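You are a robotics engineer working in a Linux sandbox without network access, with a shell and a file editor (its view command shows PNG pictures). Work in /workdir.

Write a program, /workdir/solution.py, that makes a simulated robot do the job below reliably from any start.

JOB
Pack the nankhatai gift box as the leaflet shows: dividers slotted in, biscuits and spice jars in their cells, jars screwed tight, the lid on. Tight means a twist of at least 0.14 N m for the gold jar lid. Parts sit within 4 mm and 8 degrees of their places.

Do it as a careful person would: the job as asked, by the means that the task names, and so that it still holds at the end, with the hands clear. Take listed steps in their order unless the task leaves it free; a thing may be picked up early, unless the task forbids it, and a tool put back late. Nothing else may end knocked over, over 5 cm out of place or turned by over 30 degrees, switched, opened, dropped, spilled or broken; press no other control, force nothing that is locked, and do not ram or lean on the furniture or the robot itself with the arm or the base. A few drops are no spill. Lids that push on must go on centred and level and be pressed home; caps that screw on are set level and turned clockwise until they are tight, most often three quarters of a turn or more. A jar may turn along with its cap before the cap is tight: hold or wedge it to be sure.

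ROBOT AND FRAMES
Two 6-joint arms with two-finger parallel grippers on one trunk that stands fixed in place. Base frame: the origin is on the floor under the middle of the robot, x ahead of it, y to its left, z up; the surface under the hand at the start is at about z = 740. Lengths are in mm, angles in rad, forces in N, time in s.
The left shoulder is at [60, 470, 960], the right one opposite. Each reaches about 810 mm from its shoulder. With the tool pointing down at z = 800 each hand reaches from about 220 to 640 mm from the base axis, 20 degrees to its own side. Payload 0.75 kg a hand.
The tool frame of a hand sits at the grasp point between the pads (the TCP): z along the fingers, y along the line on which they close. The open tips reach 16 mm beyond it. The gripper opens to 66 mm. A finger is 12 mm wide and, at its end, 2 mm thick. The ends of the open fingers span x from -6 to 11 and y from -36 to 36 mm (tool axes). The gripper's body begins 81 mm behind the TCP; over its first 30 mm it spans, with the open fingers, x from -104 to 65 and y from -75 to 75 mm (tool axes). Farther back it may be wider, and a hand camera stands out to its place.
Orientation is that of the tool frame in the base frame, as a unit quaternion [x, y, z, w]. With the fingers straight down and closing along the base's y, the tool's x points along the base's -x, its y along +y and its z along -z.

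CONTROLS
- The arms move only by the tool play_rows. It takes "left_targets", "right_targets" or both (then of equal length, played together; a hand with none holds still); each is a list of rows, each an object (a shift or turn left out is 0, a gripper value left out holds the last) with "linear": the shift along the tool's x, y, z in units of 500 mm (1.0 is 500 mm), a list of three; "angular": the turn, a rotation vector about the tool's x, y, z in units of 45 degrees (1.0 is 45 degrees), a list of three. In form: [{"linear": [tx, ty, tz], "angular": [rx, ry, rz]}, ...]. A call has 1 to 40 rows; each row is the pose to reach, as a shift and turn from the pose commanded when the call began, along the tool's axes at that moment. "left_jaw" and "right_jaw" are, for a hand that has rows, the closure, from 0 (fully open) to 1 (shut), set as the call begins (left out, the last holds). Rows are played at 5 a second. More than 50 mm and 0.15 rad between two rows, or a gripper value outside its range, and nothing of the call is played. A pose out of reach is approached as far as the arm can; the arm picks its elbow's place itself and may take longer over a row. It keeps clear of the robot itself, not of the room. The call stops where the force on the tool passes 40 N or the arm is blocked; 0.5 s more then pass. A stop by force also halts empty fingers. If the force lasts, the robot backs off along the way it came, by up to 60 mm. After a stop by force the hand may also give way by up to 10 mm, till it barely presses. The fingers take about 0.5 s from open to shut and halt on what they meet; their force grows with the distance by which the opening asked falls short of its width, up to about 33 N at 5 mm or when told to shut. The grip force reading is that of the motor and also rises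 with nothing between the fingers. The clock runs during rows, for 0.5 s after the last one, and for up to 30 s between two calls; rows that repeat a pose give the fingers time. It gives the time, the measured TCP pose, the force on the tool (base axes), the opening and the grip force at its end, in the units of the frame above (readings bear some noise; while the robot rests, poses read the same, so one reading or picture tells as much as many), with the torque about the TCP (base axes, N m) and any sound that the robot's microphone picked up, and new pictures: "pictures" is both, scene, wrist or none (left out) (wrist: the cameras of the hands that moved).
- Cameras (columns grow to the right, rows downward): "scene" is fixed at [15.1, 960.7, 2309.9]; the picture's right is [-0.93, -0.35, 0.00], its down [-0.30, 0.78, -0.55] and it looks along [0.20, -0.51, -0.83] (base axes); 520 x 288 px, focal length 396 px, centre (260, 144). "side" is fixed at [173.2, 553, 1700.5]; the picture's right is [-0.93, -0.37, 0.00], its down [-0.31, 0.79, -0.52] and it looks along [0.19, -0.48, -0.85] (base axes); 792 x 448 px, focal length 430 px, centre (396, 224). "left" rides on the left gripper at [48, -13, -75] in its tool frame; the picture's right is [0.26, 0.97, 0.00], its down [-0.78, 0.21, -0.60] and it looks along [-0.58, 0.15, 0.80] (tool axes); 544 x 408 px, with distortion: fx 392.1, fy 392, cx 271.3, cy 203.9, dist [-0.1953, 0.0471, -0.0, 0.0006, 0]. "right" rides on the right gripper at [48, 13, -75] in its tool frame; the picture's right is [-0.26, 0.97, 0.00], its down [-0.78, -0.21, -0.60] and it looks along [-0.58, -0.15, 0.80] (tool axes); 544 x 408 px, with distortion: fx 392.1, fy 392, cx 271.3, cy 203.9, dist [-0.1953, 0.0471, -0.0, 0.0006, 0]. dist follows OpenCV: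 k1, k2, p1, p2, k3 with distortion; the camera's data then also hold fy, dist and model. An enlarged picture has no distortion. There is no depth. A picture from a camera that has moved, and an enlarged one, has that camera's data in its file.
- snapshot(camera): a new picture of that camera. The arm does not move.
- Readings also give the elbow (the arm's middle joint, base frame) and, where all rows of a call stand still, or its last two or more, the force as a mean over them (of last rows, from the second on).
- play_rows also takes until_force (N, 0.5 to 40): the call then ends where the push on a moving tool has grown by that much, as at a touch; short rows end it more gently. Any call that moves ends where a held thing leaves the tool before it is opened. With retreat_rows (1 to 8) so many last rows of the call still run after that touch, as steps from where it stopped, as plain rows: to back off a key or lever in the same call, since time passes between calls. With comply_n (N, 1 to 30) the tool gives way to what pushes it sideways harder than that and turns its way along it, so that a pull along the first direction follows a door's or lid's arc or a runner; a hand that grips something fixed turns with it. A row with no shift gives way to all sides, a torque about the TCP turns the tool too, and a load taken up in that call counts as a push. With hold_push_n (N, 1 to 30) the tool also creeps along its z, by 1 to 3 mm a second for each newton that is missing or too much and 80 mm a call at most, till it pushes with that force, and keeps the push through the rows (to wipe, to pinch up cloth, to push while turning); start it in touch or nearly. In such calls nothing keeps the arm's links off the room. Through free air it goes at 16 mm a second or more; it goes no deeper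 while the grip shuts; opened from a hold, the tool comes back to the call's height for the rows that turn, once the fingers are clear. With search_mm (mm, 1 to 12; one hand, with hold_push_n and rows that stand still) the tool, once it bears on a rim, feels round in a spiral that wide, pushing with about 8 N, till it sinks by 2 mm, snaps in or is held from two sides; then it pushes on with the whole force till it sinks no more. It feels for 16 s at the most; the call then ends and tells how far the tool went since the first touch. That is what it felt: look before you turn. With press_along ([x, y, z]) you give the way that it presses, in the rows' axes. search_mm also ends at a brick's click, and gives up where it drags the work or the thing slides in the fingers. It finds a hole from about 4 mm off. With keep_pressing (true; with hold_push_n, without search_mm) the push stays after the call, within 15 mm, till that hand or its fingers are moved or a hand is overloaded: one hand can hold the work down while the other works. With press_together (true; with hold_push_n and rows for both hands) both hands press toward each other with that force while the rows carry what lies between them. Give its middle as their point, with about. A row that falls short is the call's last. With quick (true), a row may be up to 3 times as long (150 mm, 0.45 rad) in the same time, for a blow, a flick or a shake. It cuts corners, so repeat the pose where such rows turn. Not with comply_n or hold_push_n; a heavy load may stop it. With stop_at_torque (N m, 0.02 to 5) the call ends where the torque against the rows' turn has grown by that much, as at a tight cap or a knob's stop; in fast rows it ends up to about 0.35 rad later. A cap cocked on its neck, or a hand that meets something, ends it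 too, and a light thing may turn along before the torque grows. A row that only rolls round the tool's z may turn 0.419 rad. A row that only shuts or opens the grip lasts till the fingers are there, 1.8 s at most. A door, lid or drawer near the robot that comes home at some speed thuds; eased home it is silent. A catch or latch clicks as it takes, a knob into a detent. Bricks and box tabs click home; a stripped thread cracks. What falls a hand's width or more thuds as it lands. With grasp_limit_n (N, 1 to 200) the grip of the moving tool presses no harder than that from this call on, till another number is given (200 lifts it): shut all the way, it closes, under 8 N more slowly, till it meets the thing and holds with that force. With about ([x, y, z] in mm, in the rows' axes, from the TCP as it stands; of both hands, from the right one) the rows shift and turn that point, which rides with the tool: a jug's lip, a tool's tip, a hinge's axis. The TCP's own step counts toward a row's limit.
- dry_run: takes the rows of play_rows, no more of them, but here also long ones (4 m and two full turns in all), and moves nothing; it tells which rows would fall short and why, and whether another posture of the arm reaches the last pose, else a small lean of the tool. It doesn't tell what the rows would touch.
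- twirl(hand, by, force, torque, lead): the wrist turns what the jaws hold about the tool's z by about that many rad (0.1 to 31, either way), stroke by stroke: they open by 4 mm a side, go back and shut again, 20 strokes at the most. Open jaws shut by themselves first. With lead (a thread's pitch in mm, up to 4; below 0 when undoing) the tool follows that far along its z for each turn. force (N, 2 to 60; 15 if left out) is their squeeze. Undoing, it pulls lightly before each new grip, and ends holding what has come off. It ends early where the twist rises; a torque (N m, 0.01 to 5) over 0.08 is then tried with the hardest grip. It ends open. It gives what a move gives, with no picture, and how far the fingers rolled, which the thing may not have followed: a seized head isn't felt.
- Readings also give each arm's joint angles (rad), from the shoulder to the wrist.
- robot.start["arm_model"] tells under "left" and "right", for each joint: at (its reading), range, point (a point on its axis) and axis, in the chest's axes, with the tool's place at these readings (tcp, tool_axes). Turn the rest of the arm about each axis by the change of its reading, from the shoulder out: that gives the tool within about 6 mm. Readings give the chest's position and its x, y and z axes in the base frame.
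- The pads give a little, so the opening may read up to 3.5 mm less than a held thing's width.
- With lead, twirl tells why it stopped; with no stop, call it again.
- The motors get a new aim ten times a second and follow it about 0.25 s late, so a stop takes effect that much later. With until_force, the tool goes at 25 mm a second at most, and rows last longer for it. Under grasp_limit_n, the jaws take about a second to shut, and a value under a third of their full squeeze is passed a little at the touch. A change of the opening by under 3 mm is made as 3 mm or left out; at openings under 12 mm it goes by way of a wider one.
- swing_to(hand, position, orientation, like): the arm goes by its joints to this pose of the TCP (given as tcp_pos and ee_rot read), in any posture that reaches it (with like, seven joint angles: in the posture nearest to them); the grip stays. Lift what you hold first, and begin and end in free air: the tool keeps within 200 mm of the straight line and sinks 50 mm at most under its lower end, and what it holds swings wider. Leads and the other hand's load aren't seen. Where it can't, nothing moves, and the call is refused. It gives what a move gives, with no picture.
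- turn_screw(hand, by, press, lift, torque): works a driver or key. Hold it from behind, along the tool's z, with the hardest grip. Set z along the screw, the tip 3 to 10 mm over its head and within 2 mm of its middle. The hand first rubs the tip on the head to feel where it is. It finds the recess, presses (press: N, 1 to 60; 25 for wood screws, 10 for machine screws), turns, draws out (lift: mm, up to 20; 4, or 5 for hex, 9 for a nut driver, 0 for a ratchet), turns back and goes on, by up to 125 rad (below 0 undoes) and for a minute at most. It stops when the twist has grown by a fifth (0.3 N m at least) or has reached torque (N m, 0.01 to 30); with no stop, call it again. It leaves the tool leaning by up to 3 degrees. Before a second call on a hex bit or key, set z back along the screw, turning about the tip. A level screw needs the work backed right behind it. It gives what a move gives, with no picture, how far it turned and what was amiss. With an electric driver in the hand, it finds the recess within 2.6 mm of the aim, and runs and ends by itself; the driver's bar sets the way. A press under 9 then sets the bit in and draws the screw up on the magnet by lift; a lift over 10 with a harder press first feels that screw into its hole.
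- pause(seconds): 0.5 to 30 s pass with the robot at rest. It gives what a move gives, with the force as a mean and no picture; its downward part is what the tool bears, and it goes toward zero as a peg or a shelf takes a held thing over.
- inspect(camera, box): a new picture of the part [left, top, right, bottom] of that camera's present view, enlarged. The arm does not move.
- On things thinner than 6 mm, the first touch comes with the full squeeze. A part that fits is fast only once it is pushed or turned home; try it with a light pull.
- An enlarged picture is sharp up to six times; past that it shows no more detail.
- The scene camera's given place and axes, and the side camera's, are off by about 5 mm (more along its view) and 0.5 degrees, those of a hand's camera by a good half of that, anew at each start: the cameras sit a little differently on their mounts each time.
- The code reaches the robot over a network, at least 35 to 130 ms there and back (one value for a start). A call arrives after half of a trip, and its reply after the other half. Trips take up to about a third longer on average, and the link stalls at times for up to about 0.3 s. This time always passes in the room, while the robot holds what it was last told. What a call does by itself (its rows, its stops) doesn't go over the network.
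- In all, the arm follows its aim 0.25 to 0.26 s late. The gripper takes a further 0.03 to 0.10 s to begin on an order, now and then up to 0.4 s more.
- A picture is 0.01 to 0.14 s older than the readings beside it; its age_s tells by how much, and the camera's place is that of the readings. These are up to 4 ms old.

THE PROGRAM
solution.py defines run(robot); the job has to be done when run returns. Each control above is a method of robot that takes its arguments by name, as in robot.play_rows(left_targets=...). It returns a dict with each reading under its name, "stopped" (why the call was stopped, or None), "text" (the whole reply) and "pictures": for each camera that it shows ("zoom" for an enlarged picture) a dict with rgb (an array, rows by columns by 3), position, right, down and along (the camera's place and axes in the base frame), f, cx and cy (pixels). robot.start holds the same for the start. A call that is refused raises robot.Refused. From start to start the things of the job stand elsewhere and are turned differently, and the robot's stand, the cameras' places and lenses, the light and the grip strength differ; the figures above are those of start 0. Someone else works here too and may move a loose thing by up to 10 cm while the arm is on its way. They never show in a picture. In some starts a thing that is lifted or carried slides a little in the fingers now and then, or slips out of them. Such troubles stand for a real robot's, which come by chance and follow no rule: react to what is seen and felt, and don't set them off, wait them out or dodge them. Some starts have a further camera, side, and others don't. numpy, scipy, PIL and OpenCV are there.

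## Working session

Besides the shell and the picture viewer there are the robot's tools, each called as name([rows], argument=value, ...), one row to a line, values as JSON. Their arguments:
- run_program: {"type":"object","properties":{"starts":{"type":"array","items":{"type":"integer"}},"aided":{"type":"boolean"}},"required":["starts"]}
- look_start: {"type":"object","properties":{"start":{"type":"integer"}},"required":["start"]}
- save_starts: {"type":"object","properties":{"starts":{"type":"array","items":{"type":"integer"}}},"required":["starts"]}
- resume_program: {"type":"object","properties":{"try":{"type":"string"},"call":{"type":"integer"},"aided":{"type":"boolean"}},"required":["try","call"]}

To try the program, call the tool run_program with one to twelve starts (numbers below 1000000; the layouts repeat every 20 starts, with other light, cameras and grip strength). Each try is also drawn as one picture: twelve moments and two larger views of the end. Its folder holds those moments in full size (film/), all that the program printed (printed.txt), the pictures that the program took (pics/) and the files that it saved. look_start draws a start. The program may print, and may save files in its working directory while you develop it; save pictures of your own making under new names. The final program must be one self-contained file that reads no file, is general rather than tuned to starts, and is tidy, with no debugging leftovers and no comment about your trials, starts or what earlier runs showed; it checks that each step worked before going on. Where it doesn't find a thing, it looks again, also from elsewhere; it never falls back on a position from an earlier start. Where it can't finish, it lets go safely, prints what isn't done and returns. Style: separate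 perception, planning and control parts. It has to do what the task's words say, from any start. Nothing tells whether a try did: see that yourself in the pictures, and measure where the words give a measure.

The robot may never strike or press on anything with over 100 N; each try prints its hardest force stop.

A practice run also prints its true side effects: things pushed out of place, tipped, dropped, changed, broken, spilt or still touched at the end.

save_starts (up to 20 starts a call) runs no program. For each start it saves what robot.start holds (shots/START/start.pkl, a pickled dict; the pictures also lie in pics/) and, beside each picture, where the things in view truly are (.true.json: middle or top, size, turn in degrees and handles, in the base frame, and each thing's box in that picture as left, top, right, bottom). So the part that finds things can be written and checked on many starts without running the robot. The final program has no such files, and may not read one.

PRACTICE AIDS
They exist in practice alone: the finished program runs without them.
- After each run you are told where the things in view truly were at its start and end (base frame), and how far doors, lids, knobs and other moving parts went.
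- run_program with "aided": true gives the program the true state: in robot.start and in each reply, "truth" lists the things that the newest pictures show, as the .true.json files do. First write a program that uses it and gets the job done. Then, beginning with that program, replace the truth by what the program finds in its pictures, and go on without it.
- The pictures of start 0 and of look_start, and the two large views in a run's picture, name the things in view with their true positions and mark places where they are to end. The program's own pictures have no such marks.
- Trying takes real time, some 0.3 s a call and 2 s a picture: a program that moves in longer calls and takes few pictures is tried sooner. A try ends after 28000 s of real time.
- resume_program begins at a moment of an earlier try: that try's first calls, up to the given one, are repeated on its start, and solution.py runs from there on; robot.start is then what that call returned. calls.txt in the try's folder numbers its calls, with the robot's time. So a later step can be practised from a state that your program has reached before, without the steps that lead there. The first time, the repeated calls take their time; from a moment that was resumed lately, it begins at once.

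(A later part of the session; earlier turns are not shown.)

```bash
cd /workdir && cat src/g_plan.py; head -c 1500 runs/057_start407/calls.txt
```

```text
# =============================================================================
# Planning: grips, and what a pose of the hand costs
# =============================================================================

@dataclass
class Grip:
    """How a part is held and put in its place."""
    tips: float         # height of the fingertips over the part's foot
    width: float        # of the part between the pads
    opening: float      # of the hand on its way to the part
    release: float      # the opening that lets it go
    force: float
    entry: float = 21   # the height over its place at which it may first touch something
    press: float = 0    # the push that seats it
    slack: float = 4    # how high over its place it may seem to be when it is seated
    doubt: float = 0    # how much higher it is still let go, because it may have taken hold of what is under it
    hover: float = 36   # the height over its place at which it is lined up
    drop: float = 0     # the height over its place to which it is lowered without pressing
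    offsets: tuple = (0,)
    lifts: tuple = (0,)
    yaws: tuple = (0,)
    leans: tuple = (0,)


DIVIDER_GRIP = Grip(9, 2.5, 20, 14, 200, press=8, slack=6.5, offsets=(0, -15, 15, -41, 41, -73, 73), lifts=(0, 4),
                    leans=np.r_[-21:-15:3, -15:-9:2, -9:9:3, 9:15:2, 15:22:3] * DEG)
SHOULDER_GRIP = Grip(23, 46, 64, 53, 20, press=1.5)
GRIPS = {LONG: DIVIDER_GRIP, SHORT: DIVIDER_GRIP, CLOSED_JAR: SHOULDER_GRIP,
         JAR: Grip(19, 46, 64, 53, 20, slack=8, drop=4),
         TIGHT_JAR: Grip(39, 42, 54, 54, 200, press=1.5, yaws=(0, np.pi / 4)),
         CAP: Grip(3, 42, 60, 52, 200, entry=6.5, press=2.5, slack=2, doubt=2.4, hover=24, drop=2),
         BISCUIT: Grip(11.5, 49, 62, 53, 4, slack=13, drop=9),
         LID: Grip(60, 24, 45, 45, 200, press=18, slack=3, hover=60, yaws=np.arange(0, 180, 15) * DEG)}
FLAT_GRIP = Grip(-3, 21, 36, 36, 8, offsets=(-70, -50, 50, 70), yaws=(0, np.pi))
FALLEN_GRIPS = {LONG: FLAT_GRIP, SHORT: FLAT_GRIP, JAR: Grip(17, 46, 64, 64, 20, yaws=(0, np.pi)),
                CAP: Grip(1, 42, 56, 56, 20), BISCUIT: Grip(17, 48.5, 60, 60, 4, lifts=(0, 5), yaws=(0, np.pi))}
GRIPS.update({shape: FALLEN_GRIPS[standing] for standing in FALLEN for shape in FALLEN[standing]})
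WALL_GRIP = Grip(BOX_RIM - 12, 8, 20, 18, 25)
GRIPS_IN_CELL = {JAR: replace(SHOULDER_GRIP, opening=53), BISCUIT: Grip(23, 43.5, 54, 52, 4)}
TWIST_GRIP = Grip(41.5, 42, 54, 54, 200, press=1)
ROLL_LIMIT = 2.85
JOINT_MARGINS = np.array([0.1, 0.035, 0.33, 0.1, 0.1, 0.1])
WEDGE_TURN = 23 * DEG       # how far a jar turns before its corners wedge in its cell
TILTS = np.arange(-36, 37, 6) * DEG

HAND_BLOCKS = [Block(pose((56, 0, -83)), np.array([9, 28, 10])), Block(pose((0, 0, -93)), np.array([28, 72, 12])),
               Block(pose((-67, 0, -119)), np.array([37, 35, 16])), Block(pose((0, 0, -170)), np.array([42, 42, 30]))]
HAND_BODY = np.vstack([block.faces(16) for block in HAND_BLOCKS])


def hand_points(opening):
    levels = (16, 12, 8, 3, -3, -10, -18, -28, -38, -50, -70)
    return np.vstack([finger_points(opening, sign, levels, 4) for sign in (-1, 1)] + [HAND_BODY])


def hand_blocks(tool, opening):
    pieces = [finger_points(opening, sign, levels) for sign in (-1, 1)
              for levels in ((16, 4), (4, -10), (-10, -30), (-30, -50), (-50, -70))]
    fingers = [Block(pose((piece.min(0) + piece.max(0)) / 2), np.ptp(piece, 0) / 2) for piece in pieces]
    return [Block(tool @ block.pose, block.half) for block in HAND_BLOCKS + fingers]


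def hold_at(tips, yaw, tilt):
    """Tool poses with the fingers' ends over these points, tilted about the line on which they close."""
    rotation = rot_z(yaw) @ rot_y(-tilt) @ TOOL_DOWN
    rise = PAD_HALF * (np.cos(tilt) + abs(np.sin(tilt)))
    return pose(tips + np.multiply.outer(rise, EZ) - rotation @ PAD, rotation)


def stretch(model, tools):
    """A hand does fine work best with its elbow well bent; out of reach costs infinity."""
    q = model.joints(tools)
    low, high = model.kinematics.limits.T
    cost = (np.maximum(1.0 - q[..., 2], 0) / 0.27) ** 2 + 0.02 * q[..., 5] ** 2
    return np.where(np.all((q > low + JOINT_MARGINS) & (q < high - JOINT_MARGINS), -1), cost, np.inf)


def strain(model, tools):
    """The stretch, and more for a hand that isn't upright."""
    return stretch(model, tools) + (tilt_of(tools) / (22 * DEG)) ** 2


def clearances(tools, points, blocks):
    """The least distance of these points of the tool from each block that is near, for each pose."""
    placed = apply_each(tools, points)
    near = [block for block in blocks if block.distance(tools[:, :3, 3]).min() < norm(points).max() + 30]
    return np.stack([block.distance(placed).min(-1) for block in near] + [np.full(len(tools), 99.0)], -1)


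def effort(model, tools, opening, blocks, room=5.0):
    """The strain of each pose, and more where the hand has less than this room."""
    cost = strain(model, tools)
    worth = cost < cost.min() + 12
    if blocks and worth.any():
        lack = np.maximum(room - clearances(tools[worth], hand_points(opening), blocks), 0)
        cost[worth] += ((lack / (0.5 * room)) ** 2).sum(-1)
    return np.where(worth, cost, np.inf)


# =============================================================================
# Planning: where to look from, and the way there
# =============================================================================

ROW_TURN = 0.11
SIGHT = unit(np.array([0, -0.27, 1]))   # in the camera's axes: the part of the picture that the fingers leave free


def heading(model, point):
    away = point - model.kinematics.shoulder
    return np.arctan2(away[1], away[0])


def viewpoint(model, blocks, target, distance, out=0, aside=0, roll=0, facing=None):
    """The tool pose nearest to these wishes (in degrees) from which the camera has the target in view."""
    outward = rot_z(heading(model, target))
    wish = ((outward if facing is None else rot_z(facing))
            @ rot_y(-out * DEG) @ rot_x(aside * DEG) @ rot_z(roll * DEG) @ TOOL_DOWN)
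    more_out, farther = grid(range(0, 60, 4), (1, 1.1, 1.2, 1.35, 1.5, 1.8, 2.2)).T
    rotation = outward @ rot_y(-more_out * DEG) @ outward.T @ wish
    seen = apply(model.mount, np.outer(distance * farther, SIGHT))
    tools = pose(target - np.einsum("nij,nj->ni", rotation, seen), rotation)
    cost = (more_out / 15 + 4 * (farther - 1) + 1e-3 * strain(model, tools) + 2 * (model.joints(tools)[:, 2] < 0.5)
            + np.maximum(25 - clearances(tools, hand_points(66), blocks).min(-1), 0))
    return tools[cost.argmin()] if cost.min() < 20 else None


def line(model, a, b, step):
    """Joint angles along the straight way between two true poses."""
    change = difference(b, a)
    count = int(np.ceil(max(norm(change[:3]) / step, norm(change[3:]) / ROW_TURN, 1e-3)))
    return [model.joints(nudged(a, change * k / count)) for k in range(1, count + 1)]


def sweep(kinematics, a, b, step=35.0, angle=ROW_TURN):
    """Joint angles along the straight way between two sets of joint angles."""
    change = np.diff(kinematics.forward(np.linspace(a, b, 21)), axis=0)
    shift, turned = norm(change[:, :3, 3]).max(), norm(change[:, :3, :3].reshape(-1, 9)).max() / np.sqrt(2)
    return list(np.linspace(a, b, 1 + int(np.ceil(20 * max(shift / step, turned / angle, 1e-3))))[1:])


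def route(model, start, target, points, blocks):
    """Joint angles of a way up, across and down on which these points of the tool keep clear."""
    far = norm(target[:2, 3] - start[:2, 3]) > 120
    ways = []
    for floor in np.arange(72 if far else 0, 260, 18) + TABLE:
        up, over = (shifted(tool, max(0, floor - apply(tool, points)[:, 2].min()) * EZ) for tool in (start, target))
        across = sweep(model.kinematics, model.joints(up), model.joints(over))
        room = clearances(model.tool(np.array([model.joints(up)] + across)), points, blocks).min()
        ways.append((min(room, 12) - 0.01 * floor, up, over, across))
        if room > 12:
            break
    _, up, over, across = max(ways, key=lambda way: way[0])
    rise = line(model, start, up, 25) + [model.joints(up)] if up[2, 3] > start[2, 3] + 1 else []
    fall = [model.joints(over)] + line(model, over, target, 15) if over[2, 3] > target[2, 3] + 1 else []
    return rise + across + fall


# =============================================================================
# Planning: how to take a part and how to put it in
# =============================================================================

@dataclass
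class Option:
    """The ways in which one hand can take a part: as it will hold it, as it takes it, and what that costs."""
    model: HandModel
    holds: np.ndarray
    grasps: np.ndarray
    costs: np.ndarray


def grip_for(scene, thing):
    """In the box the hand opens less, and its fingers have to stay over the dividers."""
    grip = GRIPS[thing.shape]
    if not scene.is_inside(thing):
        return grip
    if thing.shape in GRIPS_IN_CELL and scene.in_box(thing)[2, 3] < BOX_FLOOR + 4:
        return GRIPS_IN_CELL[thing.shape]
    return replace(grip, opening=grip.release)


def take_option(model, scene, thing, roughly=False):
    """A divider at the edge of reach may be taken by a hand that leans; it straightens as it comes free.

    The deeper such a grip, the more it binds the divider in its holder.
    """
    grip, blocks = grip_for(scene, thing), [] if roughly else scene.obstacles(thing)
    offset, lift, yaw, tilt = grid(grip.offsets, grip.lifts, grip.yaws, TILTS).T
    holds = hold_at(np.outer(offset, EX) + np.outer(grip.tips + lift, EZ), yaw, tilt)
    leans, pivot = np.array(grip.leans, float), pose((grip.tips + PAD_HALF) * EZ)
    changes = (pivot @ pose(rotation=rot_x(leans)) @ inverse(pivot))[:, None] @ thing.shape.alike
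    grasps = changes.reshape(-1, 4, 4) @ holds[:, None]
    binding = np.outer(1 - lift / 10, np.repeat(leans / (4 * DEG), thing.shape.turns) ** 2)
    costs = (effort(model, thing.pose @ grasps, grip.opening, blocks) + binding
             + ((offset / 70) ** 2 + lift / 3)[:, None])
    keep = np.isfinite(costs.min(1))
    return Option(model, holds[keep], grasps[np.arange(len(holds)), costs.argmin(1)][keep], costs.min(1)[keep])


def held_option(model, hold):
    return Option(model, hold[None], hold[None], np.zeros(1))


def choose_thing(models, scene, step):
    """The loose part for this step: one that lies amiss in the box or has fallen over, else the easiest to take."""
    def cost(thing):
        options = [take_option(model, scene, thing) for model in models]
        amiss = norm((scene.in_box(thing) - step.place)[:2, 3]) / 100 - 100 if scene.is_inside(thing) else 0
        return min(option.costs.min(initial=np.inf) for option in options) + amiss - 50 * thing.shape.is_fallen
    return min(scene.loose(step.kind), key=cost, default=None)


def placing_effort(model, scene, thing, step, holds):
    grip = GRIPS[thing.shape]
    tools = scene.box @ shifted(scene.place_for(step), grip.drop * EZ) @ thing.shape.alike @ holds[:, None]
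    return effort(model, tools, grip.release, scene.obstacles(thing), room=3.5)


def meeting_places():
    """Poses between the hands, high over the table, in which a part may go from one to the other."""
    x, y, z, yaw, tilt = grid((330, 380, 430), (-40, 0, 40), (180, 260), range(0, 360, 15), range(-36, 37, 12)).T
    return flat_pose(x, y, TABLE + z, yaw * DEG) @ pose(rotation=rot_y(tilt * DEG))


def offering_effort(model, thing, holds):
    """What it costs to hold out a fallen part, for each hold and meeting place.

    The hand comes from its own side, and its wrist has to stay high over the table.
    """
    places, holds = meeting_places(), inverse(thing.shape.standing) @ holds
    tools = places @ holds[:, None]
    across = -np.sign(model.kinematics.shoulder[1]) * tools[..., 1, 2]
    from_above = np.maximum(-holds[:, 2, 2:3], 0)
    wrist = tools[..., 2, 3] - model.kinematics.hand * tools[..., 2, 2] - TABLE
    return (stretch(model, tools) + (np.maximum(0.7 - across, 0) / 0.15) ** 2 + (from_above / 0.1) ** 2
            + (tilt_of(places) / (15 * DEG)) ** 2 + (np.maximum(150 - wrist, 0) / 8) ** 2)


def plan_handover(giver, taker, scene, load):
    """The pose of the tool that holds out a fallen part, and that of the other tool on the standing part."""
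    thing, places = load.thing, meeting_places()
    grip, hold = GRIPS[thing.kind.shape], inverse(thing.shape.standing) @ load.hold
    holds = hold_at(np.outer(grip.offsets[:3], EX) + grip.tips * EZ, 0.0, 0.0)
    grasps = (thing.kind.shape.alike[:, None] @ holds).reshape(-1, 4, 4)
    room = clearances(grasps, hand_points(grip.opening), hand_blocks(hold, load.grip.width)).min(1)
    costs = (offering_effort(giver, thing, load.hold[None]).T + stretch(taker, places[:, None] @ grasps)
             + (np.maximum(25 - room, 0) / 8) ** 2)
    for index in np.argsort(costs.min(1))[:40]:
        tool = places[index] @ hold
        if costs[index].min() < 40 and clearances(tool[None], HAND_BODY, scene.obstacles(thing)).min() > 15:
            return tool, grasps[costs[index].argmin()]
    return None


def plan_grasp(model, scene, thing, step):
    """The cost of the best way for this hand to pack the thing, and the tool's pose on the thing."""
    option = take_option(model, scene, thing)
    if not len(option.costs):
        return np.inf, None
    later = (offering_effort(model, thing, option.holds) if thing.shape.is_fallen
             else placing_effort(model, scene, thing, step, option.holds))
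    costs = option.costs + later.min(1)
    return costs.min(), option.grasps[costs.argmin()]


def plan_place(model, scene, thing, step, hold):
    """The cost of the best way to put in the thing as it is held, and its pose in the box then."""
    costs = placing_effort(model, scene, thing, step, hold[None])[0]
    return costs.min(), scene.place_for(step) @ thing.shape.alike[costs.argmin()]


def upright(model, tips, roll):
    """The upright tool pose with the fingers' ends round this point and the wrist rolled to this angle."""
    tool = model.tool(np.r_[model.joints(hold_at(tips, 0.0, 0.0))[:5], roll])
    return hold_at(tips, yaw_of(tool @ pose(rotation=TOOL_DOWN)), 0.0)


def twist_costs(model, boxes, step):
    return 2 * strain(model, pose((boxes @ step.place)[..., :3, 3] + PAD[2] * EZ, TOOL_DOWN))


# =============================================================================
# Planning: where to slide the box so that the hands reach into it
# =============================================================================

class BoxMap:
    """The places (x, y, yaw) to which the box can be slid, and the shortest way to each that keeps clear."""
    AXES = np.arange(270, 700, 10), np.arange(-250, 251, 5), np.arange(-180, 180, 10) * DEG
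    STRIDE = np.array([10, 5, 17])

    def __init__(self, scene):
        self.start = np.r_[scene.box[:2, 3], yaw_of(scene.box)]
        cells = grid(*self.AXES)
        overhang = beyond_table(scene.edges, cells) + 100
        room = self.room(scene, cells)
        first = (norm(cells[:, :2] - self.start[:2]) + 100 * abs(wrapped(cells[:, 2] - self.start[2]))).argmin()
        usable = (room > min(5, room[first] - 2)) & (overhang < max(30, overhang[first] + 1))
        self.cells, room, overhang = cells[usable], room[usable], overhang[usable]
        number = np.where(usable, np.cumsum(usable) - 1, -1)
        nodes = np.pad(number.reshape([len(axis) for axis in self.AXES]), [(1, 1), (1, 1), (0, 0)], constant_values=-1)
        links = []
        for move in grid(*[(-1, 0, 1)] * 3):
            other = np.roll(nodes, move.astype(int), (0, 1, 2))
            a, b = (side[(nodes >= 0) & (other >= 0)] for side in (nodes, other))
            links.append([norm(move * self.STRIDE) * (1 + np.maximum(14 - room[b], 0) / 4), a, b])
        length, a, b = np.concatenate(links, 1)
        graph = sparse.csr_matrix((length, (a.astype(int), b.astype(int))), (len(room), len(room)))
        length, self.previous = sparse.csgraph.dijkstra(graph, indices=number[first], return_predecessors=True)
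        self.goals = np.flatnonzero(np.isfinite(length) & (room > 9) & (self.cells[:, 0] < 560)
                                    & ((room < 16) | (self.cells[:, 1] % 20 == 0)))
        self.places = flat_pose(*self.cells[self.goals, :2].T, TABLE, self.cells[self.goals, 2])
        self.drawback = ((np.maximum(overhang, 0) / 50) ** 2 + length / 800)[self.goals]

    @staticmethod
    def room(scene, cells):
        """The distance of the box's foot from everything else, at each of these places."""
        corner, step = np.array([100.0, -420.0]), 2.0
        spots = np.stack(np.broadcast_arrays(*np.ogrid[100:860:step, -420:420:step], TABLE), -1)
        blocks = scene.fixtures + [thing.blocks()[0] for thing in scene.loose() if not scene.is_inside(thing)]
        free = np.min([block.aside(spots) for block in blocks] + [np.full(spots.shape[:2], 99.0)], 0)
        foot = box_blocks(np.eye(4))[0].faces(15)
        foot = foot[(foot[:, 2] < 1) & np.any(abs(foot[:, :2]) > BOX_FOOT - 1, 1)]
        room, rotations = np.inf, rot_z(cells[:, 2])[:, :2]
        for point in foot:
            x, y = np.rint((cells[:, :2] + rotations @ point - corner) / step).astype(int).T
            room = np.minimum(room, free[x, y])
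        return room

    def path(self, goal):
        """Poses of the box on its way to one of the places."""
        nodes = [self.goals[goal]]
        while self.previous[nodes[-1]] >= 0:
            nodes.append(self.previous[nodes[-1]])
        way = np.vstack([self.start, self.cells[nodes[-2::-1] or nodes]])
        way[:, 2] = np.unwrap(way[:, 2])
        for _ in range(2):
            way[1:-1] = (way[:-2] + 2 * way[1:-1] + way[2:]) / 4
        return flat_pose(way[:, 0], way[:, 1], TABLE, way[:, 2])


def step_costs(models, scene, step, boxes, options=None):
    """What a step would cost with the box at each of these places."""
    if step.kind is None:
        return np.min([twist_costs(model, boxes, step) for model in models], 0)
    if options is None:
        options = [take_option(model, scene, thing, True) for model in models for thing in scene.loose(step.kind)]
    least = min((option.costs.min(initial=np.inf) for option in options), default=np.inf)
    places = step.place @ step.kind.shape.alike[::1 + step.kind.shape.turns // 12]
    best, tried = np.full(len(boxes), np.inf), set()
    for option in sorted(options, key=lambda option: option.costs.min(initial=np.inf)):
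        for hold, cost in zip(option.holds, option.costs):
            key = (option.model, hold.tobytes())
            if cost < least + 2.5 and key not in tried:
                tried.add(key)
                best = np.minimum(best, cost - least + strain(option.model, boxes[:, None] @ (places @ hold)).min(1))
    return best


def easiest_step(models, scene):
    """Of the steps that the leaflet allows now, the one that suits the box's place best. What fell goes first."""
    fallen = [thing.kind for thing in scene.things if thing.shape.is_fallen]
    return min(filter(scene.allows, scene.to_do()),
               key=lambda step: (step.kind not in fallen, step_costs(models, scene, step, scene.box[None])[0]))


def wall_holds():
    holds = []
    for axis, normal, along in walls():
        offset, yaw, tilt = grid(range(-72, 73, 12), np.array([0.5, -0.5] if axis == 0 else [0, 1]) * np.pi,
                                 np.array([-20, 0, 20]) * DEG).T
        middle = normal * (BOX_OUTER[axis] + BOX_INNER[axis]) / 2 + WALL_GRIP.tips * EZ
        holds.append(hold_at(middle + np.outer(offset, along), yaw, tilt))
    return np.concatenate(holds)


@dataclass
class Slide:
    model: HandModel
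    hold: np.ndarray    # the tool's pose on the box's wall
    path: np.ndarray    # the box's poses


def plan_slide(models, free_models, scene, step, options=None):
    """A slide of the box that eases this step and the next ones by enough to be worth it, or None."""
    if step_costs(models, scene, step, scene.box[None], options)[0] < 0.8:
        return None
    box_map = BoxMap(scene)
    boxes = np.concatenate([box_map.places, scene.box[None]])
    costs = np.minimum(step_costs(models, scene, step, boxes, options), 30 + norm(boxes[:, :2, 3]) / 50)
    for count, later in enumerate([other for other in scene.to_do() if other is not step][:6], 1):
        costs += 0.8 ** count * np.minimum(step_costs(models, scene, later, boxes), 2.5)
    gain = costs[-1] - costs[:-1] - box_map.drawback - 0.8
    yaws = box_map.cells[box_map.goals, 2]
    goals = [goal for yaw in np.unique(yaws) for goal in np.argsort(-gain * (yaws == yaw))[:4]
             if gain[goal] > 0 and yaws[goal] == yaw]
    holds, slides = wall_holds(), []
    for model in free_models if goals else ():
        first = effort(model, scene.box @ holds, WALL_GRIP.opening, scene.obstacles(), room=4.0)
        best = np.argsort(first)[:60]
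        for goal in goals:
            path = box_map.path(goal)
            tools = path @ holds[best, None]
            jumps = abs(np.diff(model.joints(tools)[..., 5], axis=1)).max(1) > 1
            worth = gain[goal] - 0.25 * (first[best] + strain(model, tools).max(1)) - 99 * jumps
            slides += [(worth[k], Slide(model, holds[best[k]], path)) for k in np.argsort(-worth)[:3] if worth[k] > 0]
    outside = scene.fixtures + [block for thing in scene.loose() if not scene.is_inside(thing)
                                for block in thing.blocks()]
    for _, slide in sorted(slides, key=lambda slide: -slide[0]):
        if clearances(slide.path @ slide.hold, hand_points(WALL_GRIP.opening), outside).min() > 4:
            return slide
    return None
1 3.7 s play_rows
2 6.1 s play_rows
3 6.3 s snapshot
4 10.9 s play_rows
5 11.0 s snapshot
6 13.7 s play_rows
7 13.8 s snapshot
8 16.6 s play_rows
9 16.7 s snapshot
10 19.9 s play_rows
11 20.0 s snapshot
12 24.0 s play_rows
13 24.1 s snapshot
14 27.3 s play_rows
15 27.4 s snapshot
16 33.2 s play_rows
17 33.3 s snapshot
18 36.5 s play_rows
19 36.6 s snapshot
20 40.0 s play_rows
21 40.1 s snapshot
22 45.2 s play_rows
23 45.4 s snapshot
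24 51.2 s play_rows
25 55.2 s play_rows
26 55.4 s snapshot
27 58.1 s play_rows
28 58.2 s snapshot
29 60.2 s play_rows
30 60.3 s snapshot
31 62.9 s play_rows
32 63.0 s snapshot
33 68.9 s play_rows
34 69.0 s snapshot
35 73.2 s play_rows
36 73.4 s snapshot
37 79.7 s play_rows
38 79.8 s snapshot
39 84.8 s play_rows
40 84.9 s snapshot
41 88.8 s play_rows
42 88.9 s snapshot
43 95.4 s play_rows
44 95.5 s snapshot
45 102.3 s play_rows
46 105.4 s play_rows
47 105.5 s snapshot
48 109.8 s play_rows
49 109.9 s snapshot
50 111.6 s play_rows
51 111.7 s snapshot
52 113.2 s play_rows
53 113.4 s snapshot
54 115.4 s play_rows
55 115.6 s snapshot
56 117.2 s play_rows
57 117.4 s snapshot
58 119.2 s play_rows
59 119.4 s snapshot
60 121.7 s play_rows
61 121.8 s snapshot
62 123.7 s play_rows
63 123.8 s snapshot
64 125.7 s play_rows
65 125.8 s snapshot
66 128.9 s play_rows
67 132.7 s play_rows
68 132.8 s snapshot
69 134.5 s play_rows
70 134.7 s snapshot
71 136.1 s play_rows
72 136.3 s snapshot
73 138.1 s play_rows
74 138.3 s snapshot
75 139.9 s play_rows
76 140.1 s snaps
```

```bash
cd /workdir && cat src/f_scene.py src/e_calib.py; sed -n 1,240p src/d_find.py
```

```text
# =============================================================================
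# Perception: what is known of the table, and what the leaflet asks for
# =============================================================================

@dataclass(eq=False)
class Step:
    """One thing to do. The leaflet orders the stages; within one, any order will do."""
    stage: int
    name: str
    kind: Kind              # of the part to put in; None where a jar is to be screwed tight
    place: np.ndarray       # the part's pose in the box
    jar: "Step" = None      # for a jar's lid: the step that packs the jar


def leaflet():
    def packing(stage, kind, x, y, yaw=0.0):
        return Step(stage, f"{kind.name} in its place", kind, flat_pose(x, y, BOX_FLOOR, yaw))

    columns, row = (-62.5, 0.0, 62.5), 57.5
    dividers = [packing(1, LONG_DIVIDER, 0, side * GROOVE_AT[1]) for side in (1, -1)]
    dividers += [packing(2, SHORT_DIVIDER, side * GROOVE_AT[0], 0, np.pi / 2) for side in (1, -1)]
    jars = [packing(3, kind, x, 0) for kind, x in zip((SAFFRON, PISTACHIO, CLOVE), columns)]
    caps = [Step(4, f"lid on the {jar.kind.name}", JAR_CAP, shifted(jar.place, CAP_SET_ON * EZ), jar) for jar in jars]
    twists = [Step(5, f"{cap.jar.kind.name} screwed tight", None, cap.place, cap.jar) for cap in caps]
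    biscuits = [packing(6, kind, x, side * row) for side in (1, -1)
                for kind, x in zip((COCOA, ROSE, CARDAMOM)[::side], columns)]
    return dividers + jars + caps + twists + biscuits + [packing(7, BOX_LID, 0, 0)]


STEPS = leaflet()
UPRIGHT_READING = flat_pose(0, 0, 0, -np.pi / 2)    # of the box's two like poses, the one nearer to this counts
# A jar that is still open and its loose lid have more leeway, for the jar is set right when it is screwed tight.
LEEWAY = {JAR: (11, 3, 20), CLOSED_JAR: (11, 3, 25), CAP: (7, 3, 13), TIGHT_JAR: (2.7, 3, 5.5), BISCUIT: (2.6, 3, 6)}
KINDS = [BOX_LID] + list(dict.fromkeys(step.kind for step in STEPS[:-1] if step.kind))


@dataclass(eq=False)
class Thing:
    kind: Kind
    pose: np.ndarray
    packed: Step = None     # the step that it has fulfilled
    shape: Shape = None     # a jar's shape tells how far its lid has come

    def __post_init__(self):
        self.shape = self.shape or self.kind.shape

    @property
    def middle(self):
        return apply(self.pose, self.shape.middle * EZ)

    @property
    def is_capped(self):
        return self.shape in (CLOSED_JAR, TIGHT_JAR)

    @property
    def play(self):
        """How far it may be from where it was packed, along and about its own axes."""
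        return [1, 0.7, 2, 0.003, 0.03, 0.01] if self.shape in DIVIDERS else [1.5, 1.5, 0.1, 0.001, 0.001, 0.04]

    def blocks(self):
        return self.shape.blocks(self.pose)

    def covers(self, point, margin=0.0):
        return self.blocks()[0].aside(point) < margin


class Scene:
    """The box, the parts and what else stands on the table."""
    TABLE_BLOCK = Block(pose((600, 0, TABLE - 100)), np.array([600.0, 1200, 100]))
    UNKNOWN = Block(pose((600, 0, TABLE)), np.array([600.0, 1200, 85]))
    FARTHEST = 735.0    # no hand can take what lies farther ahead

    def __init__(self):
        self.box = None
        self.things = []
        self.traces = []    # where things were before they went missing
        self.misses = []    # the kinds and places of all things that weren't there on a closer look
        self.upset = set()  # the kinds of which a thing may have fallen over
        self.hand = []      # the blocks of a hand that holds a part out to the other
        self.edges, self.fixtures = None, [self.UNKNOWN]

    def obstacles(self, *without):
        blocks = [block for thing in self.things if thing not in without for block in thing.blocks()] + self.hand
        return [self.TABLE_BLOCK] + self.fixtures + blocks + ([] if self.box is None else box_blocks(self.box))

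    def loose(self, kind=None):
        return [thing for thing in self.things if not thing.packed and kind in (None, thing.kind)]

    def packed(self):
        return [thing for thing in self.things if thing.packed]

    def packed_for(self, step):
        return next((thing for thing in self.things if thing.packed is step), None)

    def is_done(self, step):
        thing = self.packed_for(step.jar or step)
        wanted = (CLOSED_JAR, TIGHT_JAR) if step.kind else (TIGHT_JAR,)
        return thing is not None and (not step.jar or thing.shape in wanted)

    def to_do(self):
        return [step for step in STEPS if not self.is_done(step)]

    def allows(self, step):
        """Whether all that the leaflet puts before this step is done."""
        return all(other.stage >= step.stage for other in self.to_do())

    def missing(self, kind):
        """How many things of this kind are neither known nor used up."""
        known = [thing for thing in self.things if thing.kind is kind or kind is JAR_CAP and thing.is_capped]
        return sum(step.kind is kind for step in STEPS) - len(known)

    def in_box(self, thing):
        return inverse(self.box) @ thing.pose

    def is_inside(self, thing):
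        return np.all(abs(self.in_box(thing)[:2, 3]) < BOX_OUTER)

    def is_covered(self, jar):
        """Whether a loose lid hides this open jar."""
        return jar.shape is JAR and any(cap.shape is CAP and cap.covers(jar.middle) for cap in self.things)

    def place_for(self, step):
        """Where the step's part belongs, in the box's frame; a cap follows its jar."""
        jar = step.jar and self.packed_for(step.jar)
        return flat_pose(*self.in_box(jar)[:2, 3], step.place[2, 3]) if jar else step.place

    def move_box(self, seen):
        """Takes the box, with all that is in it, to where it has been seen."""
        box = flat_pose(*seen[:2, 3], TABLE, yaw_of(seen))
        for thing in self.things:
            if thing.packed or self.is_inside(thing):
                thing.pose = box @ self.in_box(thing)
        self.box = box

    def screens(self):
        return [block for thing in self.things for block in thing.shape.screens(thing.pose)]

    def screens_near(self, thing, *without):
        near = [other for other in self.things if other not in (thing, *without) and other.shape is not LID
                and other.covers(thing.middle, 120)]
        walls_too = box_blocks(self.box)[1:] if thing.shape is not LID else []
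        return [block for other in near for block in other.blocks()] + walls_too + self.hand

    def outline(self, eye):
        """The outline of the box with the dividers that are in it."""
        out = box_outline(eye)
        for thing in self.packed():
            if thing.shape in DIVIDERS:
                out.include(thing.shape.outline, thing.packed.place, eye)
        return out

    def refit_box(self, picture, leeway=3.5, weakest=0.33):
        """Brings the box's pose up to date if the picture shows it within this leeway, and tells whether it does.

        One stretch of its walls looks much like another, so edges of both directions have to match.
        """
        fit = fit_outline([picture], self.outline, self.box, [5, 5, 1, 0.004, 0.004, 0.05], (20, 12, 6, 3, 2),
                          self.screens())
        is_seen = fit.good(0.45, 30) and fit.weakest >= weakest and norm((fit.pose - self.box)[:2, 3]) < leeway
        if is_seen:
            self.move_box(fit.pose)
        return is_seen

    def refit(self, thing, picture, spread, *without):
        """Brings a thing's pose up to date if the picture shows it clearly, and gives the fit."""
        near, far = (fit_outline([picture], thing.shape.outline, thing.pose, spread, reaches,
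                                 self.screens_near(thing, *without), axes=thing.pose[:3, :3])
                     for reaches in ((4, 2), (14, 8, 4, 2)))
        fit = far if far.merit > 1.25 * near.merit else near
        if thing.shape.is_clear(fit):
            thing.pose = squared_up(picture, fit.pose) if thing.shape is TIGHT_JAR else fit.pose
        return fit

    def shapes_of(self, kind):
        return [kind.shape] + FALLEN.get(kind.shape, []) * (kind in self.upset)

    def refind(self, thing, pictures):
        """Brings a loose thing's pose up to date if the pictures show it about where it was, and tells whether so."""
        spot, found = flat_pose(*thing.middle, yaw_of(thing.pose)), []
        for shape in [thing.shape] if thing.is_capped else self.shapes_of(thing.kind):
            fit = fit_resting(pictures, shape, spot, self.supports(shape, thing.middle), self.screens_near(thing))
            if shape.is_clear(fit) and shape.credit(fit) > 0.4 and self.can_rest(shape, fit.pose):
                found.append((shape.credit(fit), shape, shape.nearest(fit.pose, thing.pose)))
        if found:
            _, thing.shape, thing.pose = max(found, key=lambda sighting: sighting[0])
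        return bool(found)

    def shows(self, picture, thing):
        """Whether the picture shows a packed thing's colour, and not that of what lies under it."""
        pixels = picture.project(apply(thing.pose, thing.shape.top * EZ + 8 * RADIAL))
        seen = np.median(sample(picture.tones, pixels[None])[0], 0)
        under = thing.packed.jar.kind.colour if thing.packed.jar else EMPTY_CELL
        return picture.shows(pixels).all() and thing.kind.colour.likeness(seen) > under.likeness(seen)

    def misfit(self, thing, step):
        """How far the thing is from the step's place: aside, in height and in angle."""
        places, at = self.place_for(step) @ thing.shape.alike, self.in_box(thing)
        off = apply(at, thing.shape.middle * EZ) - apply(places[0], thing.shape.middle * EZ)
        askew = min(norm(difference(at, place)[3:]) for place in places) if thing.shape.turns < 24 else tilt_of(at)
        return np.array([norm(off[:2]), abs(off[2]), askew / DEG])

    def is_in_place(self, thing):
        return np.all(self.misfit(thing, thing.packed) < LEEWAY.get(thing.shape, (3.3, 3, 6)))

    def is_in_cell(self, thing, step):
        """Whether a part stands on the floor of its cell, so that a nudge will set it right."""
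        return (thing.shape in (TIGHT_JAR, BISCUIT) and tilt_of(thing.pose) < 8 * DEG
                and np.all(self.misfit(thing, step) < (10, 4, 45)))

    def lose(self, thing):
        self.things.remove(thing)
        self.traces.append(np.r_[thing.middle[:2], TABLE])
        self.misses.append((thing.kind, thing.middle))
        self.upset.add(thing.kind)

    def is_vacant(self, point, shape):
        """Whether a thing may be found here. What has fallen may lie across walls and parts of another build."""
        tall = [block for block in self.fixtures if block.half[2] > MAT]
        tall += [] if shape.is_fallen else box_blocks(self.box)[1:]
        rivals = [thing for thing in self.things if not shape.is_fallen or thing.shape.is_strip == shape.is_strip]
        return (beyond_table(self.edges, point) < 0 and point[0] < self.FARTHEST
                and all(block.aside(point) > 10 for block in tall)
                and not any(thing.covers(point, 8) for thing in rivals))

    def supports(self, shape, point):
        """The heights of what a thing may stand on at this point."""
        if box_blocks(self.box)[0].aside(point) < 0:
            return [TABLE + BOX_FLOOR]
        aside = min((block.aside(point) for block in self.fixtures if block.half[2] < MAT), default=np.inf)
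        return [TABLE] * bool(aside > -8) + [TABLE + MAT] * bool(aside < shape.length / 2 + 8)

    def can_rest(self, shape, at):
        """Whether a thing can lie at this pose; what seems to float or to be sunk is a thing of another kind."""
        supports = self.supports(shape, at[:3, 3])
        heaped = shape.is_fallen or box_blocks(self.box)[0].aside(at[:3, 3]) < (LID_HALF[0] if shape is LID else 15)
        return min(supports) - 6 < at[2, 3] < max(supports) + 6 + JAR_TOP * heaped

    def spots(self, kind, shape, pictures, area):
        """The likeliest places of what is missing of this kind.

        After a fall, a biscuit may show only its paper case and a cap may look darker.
        """
        colours = [kind.colour] + [PAPER] * (shape in FALLEN[BISCUIT])
        for colour in colours + [SHADED_GOLD] * (kind in self.upset & {JAR_CAP}):
            spots = [spot for spot in spots_of(shape, colour, pictures, area)
                     if self.is_vacant(spot[:3, 3], shape) and clearest(pictures, spot[:3, 3], 1)]
            yield from spots[:self.missing(kind) + (7 if colour is PAPER else 4)]

    def take_stock(self, pictures, area=WORK_AREA):
        """Finds the parts that are neither packed nor known already; the clearest sightings count first."""
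        found = []
        for kind in filter(self.missing, KINDS):
            for shape, spot in [(shape, spot) for shape in self.shapes_of(kind)
                                for spot in self.spots(kind, shape, pictures, area)]:
                point = spot[:3, 3]
                screens = self.screens_near(Thing(kind, spot, shape=shape))
                fit = fit_resting(clearest(pictures, point, 4), shape, spot, self.supports(shape, point), screens)
                doubts = sum(missed is kind and norm(place - point) < 25 for missed, place in self.misses)
                is_seen = fit.good(shape.proof * (0.85 + 0.15 * doubts), 70 if shape.is_fallen else 20)
                if is_seen and self.can_rest(shape, fit.pose):
                    score = shape.credit(fit) / kind.shape.proof - 0.3 * doubts
                    found.append((score, Thing(kind, fit.pose, shape=shape)))
        for _, thing in sorted(found, key=lambda sighting: -sighting[0]):
            if self.missing(thing.kind) and self.is_vacant(thing.middle, thing.shape):
                self.things.append(thing)


def pinched(hold, planned):
    """The tool's pose on a thing once the pads have closed: square to it and midway."""
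    axis = unit(planned[:3, 1] * [1, 1, 0])
    rotation, pad = aligning(hold[:3, 1], axis) @ hold[:3, :3], apply(hold, PAD)
    return pose(pad - axis * (axis @ pad) - rotation @ PAD, rotation)


def refit_hold(picture, tool, shape, hold):
    """The tool's pose on what it holds, as the picture shows it. The thing may have slid or swung between the pads."""
    def fit(spread, reaches, swing=0 * EX):
        start = tool @ pose(PAD, turn(swing)) @ pose(-PAD) @ inverse(hold)
        return fit_outline([picture], shape.outline, tool @ inverse(hold), spread, reaches, (), start, tool[:3, :3])

    spin = 0.02 if shape is LID else 0.005
    swings = [0 * EX, 0.14 * EY, -0.14 * EY] + [0.07 * EZ, -0.07 * EZ] * (shape is LID)
    near = fit([0.6, 0.4, 0.4, 0.003, 0.003, spin], (4, 2))
    far = max((fit([4, 0.7, 4, 0.01, 0.1, 2 * spin], (14, 8, 4, 2), swing) for swing in swings),
              key=lambda candidate: candidate.merit)
    best = far if far.merit > 1.4 * near.merit and far.share > 0.78 else near
    return inverse(best.pose) @ tool if best.good(0.5, 12) else hold
< truncated lines 290-305 >
...ematics = kinematics
        self.given_mount = inverse(reading) @ camera_reading(shot)
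        self.pivot = pose((420, 0, TABLE))
        self.set_errors(np.zeros(len(self.SPREAD)))

    def set_errors(self, errors):
        self.errors = errors
        values = errors * self.SPREAD
        self.offsets = values[:6]
        self.base = nudged(self.pivot, values[6:12]) @ inverse(self.pivot)
        self.mount = nudged(self.given_mount, values[12:])

    def tool(self, joints):
        return self.base @ self.kinematics.forward(joints + self.offsets)

    def joints(self, tool):
        return self.kinematics.inverse(inverse(self.base) @ tool, least_bend=0.1) - self.offsets


def camera_reading(shot):
    return pose(shot["position"], orthonormal(np.stack([shot["right"], shot["down"], shot["along"]], 1)))


class Calibration:
    """Fits both hands' errors, and the box's place, to sightings of the box while it stands still."""
    FLOOR = np.diag(np.r_[[0.25] * 3, [0.07 * DEG] * 3] ** 2)

    def __init__(self, models, box, surprise):
        self.models = models
        self.surprise = surprise    # by how much one sighting may raise the cost
        self.sightings = []
        self.cost = 0.0
        self.use(np.r_[np.zeros(len(models) * len(HandModel.SPREAD)), box[:2, 3], yaw_of(box) * 100])

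    def use(self, unknowns):
        self.unknowns = unknowns
        for model, errors in zip(self.models, np.split(unknowns[:-3], len(self.models))):
            model.set_errors(errors)
        self.box = flat_pose(*unknowns[-3:-1], TABLE, unknowns[-1] / 100)

    def residuals(self, unknowns):
        self.use(unknowns)
        misfit = np.array([whitening @ difference(model.tool(joints) @ model.mount @ seen, self.box)
                           for model, joints, seen, whitening in self.sightings])
        return np.r_[(misfit / (1 + (norm(misfit)[:, None] / 8) ** 2) ** 0.25).ravel(), unknowns[:-3]]

    def add(self, model, joints, picture, fit):
        """Takes in a sighting, unless it disagrees with those before it."""
        covariance = np.linalg.inv(fit.information + np.diag([1e-3] * 3 + [10] * 3)) * 2 + self.FLOOR
        whitening = np.linalg.cholesky(np.linalg.inv(covariance)).T
        self.sightings.append((model, joints, inverse(picture.camera) @ fit.pose, whitening))
        before = self.unknowns
        result = least_squares(self.residuals, before, x_scale="jac", max_nfev=12)
        agrees = 2 * result.cost - self.cost < self.surprise
        if agrees:
            self.cost = 2 * result.cost
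        else:
            self.sightings.pop()
        self.use(result.x if agrees else before)
        return agrees


# =============================================================================
# Perception: finding things on the table
# =============================================================================

WORK_AREA = np.array([[180.0, -680.0], [820.0, 680.0]])
UPRIGHT = [8, 8, 1.5, 0.003, 0.003, 0.15]
LEANING = [8, 8, 5, 0.2, 0.2, 0.2]
ANY_WAY = [12, 12, 10, 0.3, 0.3, 0.3]


class TopView:
    """An area seen from straight above at one height, put together from pictures."""

    def __init__(self, pictures, height, area=WORK_AREA, step=2.0):
        self.step = step
        xs, ys = (np.arange(low, high, step) for low, high in area.T)
        self.points = np.stack(np.broadcast_arrays(xs[:, None], ys[None], height), -1)
        total, weights = np.zeros(self.points.shape, np.float32), np.zeros(self.points.shape[:2], np.float32)
        for picture in pictures:
            pixels = picture.project(self.points)
            steepness = unit(picture.camera[:3, 3] - self.points)[..., 2]
            weight = (picture.shows(pixels) & (steepness > 0.45)) * steepness ** 5
            total += sample(picture.tones, pixels) * weight[..., None]
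            weights += weight
        self.tones, self.seen = total / np.maximum(weights, 1e-6)[..., None], (weights > 0).astype(np.float32)

    def stencil(self, radius):
        """Offsets (x, y) of the cells of a square stencil."""
        line = np.arange(-(radius // self.step), radius // self.step + 1) * self.step
        return np.stack(np.broadcast_arrays(line[:, None], line[None]), -1)

    def mean(self, values, mask, least=0.4):
        """The mean of the values under the mask, at each place; nan where too little is seen."""
        mask = mask.astype(np.float32) / mask.sum()
        total, seen = (cv2.filter2D(v, -1, mask, borderType=cv2.BORDER_CONSTANT)
                       for v in (values.astype(np.float32) * self.seen, self.seen))
        return np.where(seen > least, total / np.maximum(seen, least), np.nan)

    def peaks(self, scores, yaws, least, apart):
        """Poses at the local maxima of the scores (one map for each yaw), the best first."""
        scores = np.nan_to_num(scores, nan=-9)
        score = scores.max(0)
        top = ndimage.maximum_filter(score, int(2 * apart / self.step) + 1)
        cells = sorted(map(tuple, np.argwhere((score >= top) & (score > least))), key=lambda cell: -score[cell])
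        return [flat_pose(*self.points[cell], yaws[scores[:, cell[0], cell[1]].argmax()]) for cell in cells]

    def patches(self, mask, least):
        """The points of each patch of the mask with at least this area, the largest first."""
        labels, count = ndimage.label(ndimage.binary_opening(mask & (self.seen > 0), iterations=2))
        sizes = np.bincount(labels.ravel())[1:] * self.step ** 2
        return [self.points[labels == index + 1] for index in np.argsort(-sizes) if sizes[index] > least]


def area_around(point, radius):
    return point[:2] + np.array([[-radius], [radius]])


def disc_spots(view, colour):
    """Where a disc of this colour stands out."""
    like, away = colour.likeness(view.tones), norm(view.stencil(40))
    around = np.nan_to_num(view.mean(like, (away > 29) & (away < 39), 0.1))
    return view.peaks([view.mean(like, away < 18) - around], [0.0], 0.25, 30)


def bar_spots(view, colour, length):
    """Where a thin bar of this colour stands out."""
    like, offsets, yaws, scores = colour.likeness(view.tones), view.stencil(110), np.arange(0, 180, 3) * DEG, []
    for yaw in yaws:
        along, across = np.moveaxis(abs(offsets @ rot_z(yaw)[:2, :2]), -1, 0)
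        bar = (along < length / 2) & (across < 3)
        around = (along < length / 2 + 12) & (across < 22) & ((across > 14) | (along > length / 2))
        scores.append(view.mean(like, bar) - view.mean(like, around))
    return view.peaks(scores, yaws, 0.15, 12)


def frame_spots(view, values, outer, inner):
    """Where a rectangular frame stands out in these values."""
    offsets, yaws, scores = view.stencil(norm(outer + 30)), np.arange(0, 180, 6) * DEG, []
    for yaw in yaws:
        local = abs(offsets @ rot_z(yaw)[:2, :2])
        beyond, within = (local - outer).max(-1), (local - inner).max(-1)
        frame, inside, outside = (view.mean(values, mask) for mask in (
            (beyond < 0) & (within > 0), within < -18, (beyond > 15) & (beyond < 30)))
        scores.append(frame - np.maximum(inside, outside))
    return view.peaks(scores, yaws, 0.05, 40)[:3]


def best_fit(pictures, outline, guesses, spread, reaches, blocks=()):
    fits = [fit_outline(pictures, outline, guess, spread, reaches, blocks) for guess in guesses]
    merits = [fit.merit / (1 + ((fit.pose - guess)[2, 3] / 25) ** 2) for fit, guess in zip(fits, guesses)]
    return fits[int(np.argmax(merits))] if fits else None


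def search_box(picture, spread, like):
    """The box, wherever the picture shows it, facing about like this pose; or None."""
    view = TopView([picture], TABLE + BOX_RIM, step=2.5)
    guesses = [spot @ flat_pose(0, 0, -BOX_RIM, quarter) for quarter in (0, np.pi / 2)
               for spot in frame_spots(view, view.tones[..., 1], BOX_OUTER, BOX_INNER)]
    guesses = [facing_like(guess, like) for guess in guesses]
    fit = best_fit([picture], box_outline, guesses, spread, (16, 12, 8, 5, 3, 2))
    return fit if fit and fit.good(0.4, 60) else None


def fit_box(picture, spread, guess):
    """The empty box near a rough guess, or None. A wall may catch on a wrong edge, so starts from around are tried."""
    fit = fit_outline([picture], box_outline, guess, spread, (30, 20, 12, 6, 3, 2))
    if not fit.good(0.6, 80):
        fit = search_box(picture, spread, guess)
    steps = np.kron([[1], [-1]], np.diag([7, 7, 12, 0.04, 0.04, 0.04]))
    for _ in range(2):
        if fit and fit.share < 0.9:
            others = [fit_outline([picture], box_outline, fit.pose @ nudged(np.eye(4), step), spread, (14, 8, 5, 3, 2))
                      for step in steps]
            fit = max([fit] + others, key=lambda candidate: candidate.merit)
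    return fit if fit and fit.good(0.6, 80) else None


def floor_colours(picture, box):
    """The colours of the empty box's white floor."""
    pixels = picture.project(apply(box, grid(range(-60, 61, 10), range(-55, 56, 10), [BOX_FLOOR])))
    return sample(picture.rgb, pixels[None])[0][picture.shows(pixels)]


def cast_of(whites):
    """A camera's colour cast and brightness, from those of these colours of a white thing that aren't overexposed."""
    peaks = whites.max(1)
    return np.median(tones(whites[peaks <= max(245, np.percentile(peaks, 1))]), 0) - WHITE


def spots_of(shape, colour, pictures, area):
    """Rough poses of the middles of things that may have this shape and colour."""
    view = TopView(pictures, TABLE + 0.75 * MAT + shape.middle, area)
    if shape is LID:
        return frame_spots(view, colour.likeness(view.tones), LID_HALF, LID_WINDOW)
    return bar_spots(view, colour, shape.length) if shape.is_strip else disc_spots(view, colour)


def clearest(pictures, point, count):
    """The pictures that show the surroundings of this point best."""
    around = point + 22 * RADIAL[::4]
    worth = [picture.shows(picture.project(around)).mean() ** 3 * unit(picture.camera[:3, 3] - point)[2]
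             for picture in pictures]
    return [pictures[index] for index in np.argsort(worth)[::-1][:count] if worth[index] > 0.05]


def fit_fallen(pictures, shape, spot, blocks):
    """The pose of a part that lies near this spot, any way round. A divider may slope down from something."""
    foot, reaches = pose(-shape.middle * EZ), (14, 9, 5, 3, 2)
    if not shape.is_strip:
        lean = pose(rotation=rot_y(-0.2 * (shape.turns > 1)))
        guesses = spot @ flat_pose(0, 0, 0, np.arange(0, 360, 30) * DEG) @ lean @ foot
        return best_fit(pictures, shape.outline, guesses, ANY_WAY, reaches, blocks)
    slopes = np.arange(-2, 3) * 0.2
    guesses = spot @ foot @ pose(np.outer(abs(slopes) * shape.length / 2, EZ), rot_y(slopes))
    fits = [fit_outline(pictures, shape.outline, guess, ANY_WAY, reaches, blocks) for guess in guesses]
    along, yaw = grid(range(-40, 41, 8), (0, np.pi)).T
    guesses = max(fits, key=lambda fit: fit.merit).pose @ flat_pose(along, 0, 0, yaw)
    return best_fit(pictures, shape.outline, guesses, ANY_WAY, reaches, blocks)


def fit_resting(pictures, shape, spot, supports, blocks):
    """The pose of a thing whose middle is near this spot. It stands at one of these heights unless it plainly leans."""
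    if shape.is_fallen:
        return fit_fallen(pictures, shape, spot, blocks)
    foot, reaches = pose(-shape.middle * EZ), (10, 6, 3, 2)
    if shape in DIVIDERS:
        guess = spot @ foot
        for way in (0.7 * EY, EX):
            guesses = [guess @ pose(shift * way) for shift in (0, -3, 3, -6, 6, -9, 9, -13, 13, -17, 17)]
            fit = best_fit(pictures, shape.outline, guesses, UPRIGHT, reaches[1:], blocks)
            guess = fit.pose
        return fit
    spots = [spot @ flat_pose(0, 0, 0, yaw * DEG) for yaw in {4: (0, 30, 60), 2: (0, 90)}.get(shape.turns, (0,))]
    leans = [0 * EX] + ([] if shape is LID else list(0.28 * RADIAL[::8]))
    guesses = [nudged(at, np.r_[0, 0, 0, lean]) @ foot for at in spots for lean in leans]
    leaning = best_fit(pictures, shape.outline, guesses, LEANING, reaches, blocks)
    guesses = [flat_pose(*at[:2, 3], height, yaw_of(at))
               for at in spots + [leaning.pose @ inverse(foot)] for height in supports]
    upright = best_fit(pictures, shape.outline, guesses, UPRIGHT, reaches, blocks)
    is_astride = len(supports) > 1 and tilt_of(leaning.pose) > MAT / (2 * CASE_RADIUS)
    return leaning if leaning.merit > (1.05 if is_astride else 1.3) * upright.merit else upright


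def squared_up(picture, jar):
    """A capped jar's pose, turned so that the edges in its glass and its filling run along its sides."""
    line, eye = np.arange(-23.5, 23.6, 0.5), picture.camera[:3, 3]
    square = grid(line, line, [JAR_SHOULDER - 1]).reshape(len(line), -1, 3)
    near_sides = (abs(line[1:-1, None]) > 15) & (abs(line) < 21)

    def straightness(at):
        points = apply(at, square)
        pixels, total = picture.project(points), 0.0
        seen, values = picture.shows(pixels), sample(picture.tones, pixels)
        for height in jar[2, 3] + CAP_TIGHT + np.array([0, CAP_TOP]):
            passing = points + (eye - points) * (height - points[..., 2:]) / (eye[2] - points[..., 2:])
            seen &= norm(passing[..., :2] - jar[:2, 3]) > CAP_RADIUS + 1.5
        for rows, mask in ((values, seen), (values.swapaxes(0, 1), seen.T)):
            steps, counts = rows[2:] - rows[:-2], mask[2:] & mask[:-2] & near_sides
            steps *= (counts / (norm(steps) + 0.05))[..., None]
            total += (norm(steps.sum(1)) ** 2 / (counts.sum(1) + 10)).sum()
        return total

    return max(jar @ flat_pose(0, 0, 0, np.array(sorted(range(-24, 25), key=abs)) * DEG), key=straightness)


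def block_around(points, height):
    """The smallest block on the table that holds these points."""
    centre, size, angle = cv2.minAreaRect(points[:, :2].astype(np.float32))
    return Block(flat_pose(*centre, TABLE + height / 2, angle * DEG), np.r_[np.add(size, 3), height] / 2)


def find_surroundings(pictures, box):
    """The table's edges (as half planes), and blocks for the mats and the leaflet."""
    view = TopView(pictures, TABLE + 3)
    wood = np.vstack(view.patches(TABLE_TOP.likeness(view.tones) > 0.3, 6000) + [box_blocks(box)[0].faces(300)])
    edges = ConvexHull(wood[:, :2]).equations
    beyond, free = beyond_table(edges, view.points), box_blocks(box)[0].aside(view.points) > 5
    blocks = []
    for colour, height, overhang in ((MATS[0], MAT, 30), (MATS[1], MAT, 0), (PAPER, 300, -10)):
        patches = view.patches(free & (beyond < overhang) & (colour.likeness(view.tones) > 0.3), 1500)
        if patches:
            near = [patch for patch in patches if norm(patch.mean(0) - patches[0].mean(0)) < 250]
            blocks.append(block_around(np.vstack(near), height))
            free &= blocks[-1].aside(view.points) > 15
    return edges, blocks


def beyond_table(edges, points):
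    return (points[..., :2] @ edges[:, :2].T + edges[:, 2]).max(-1)
```

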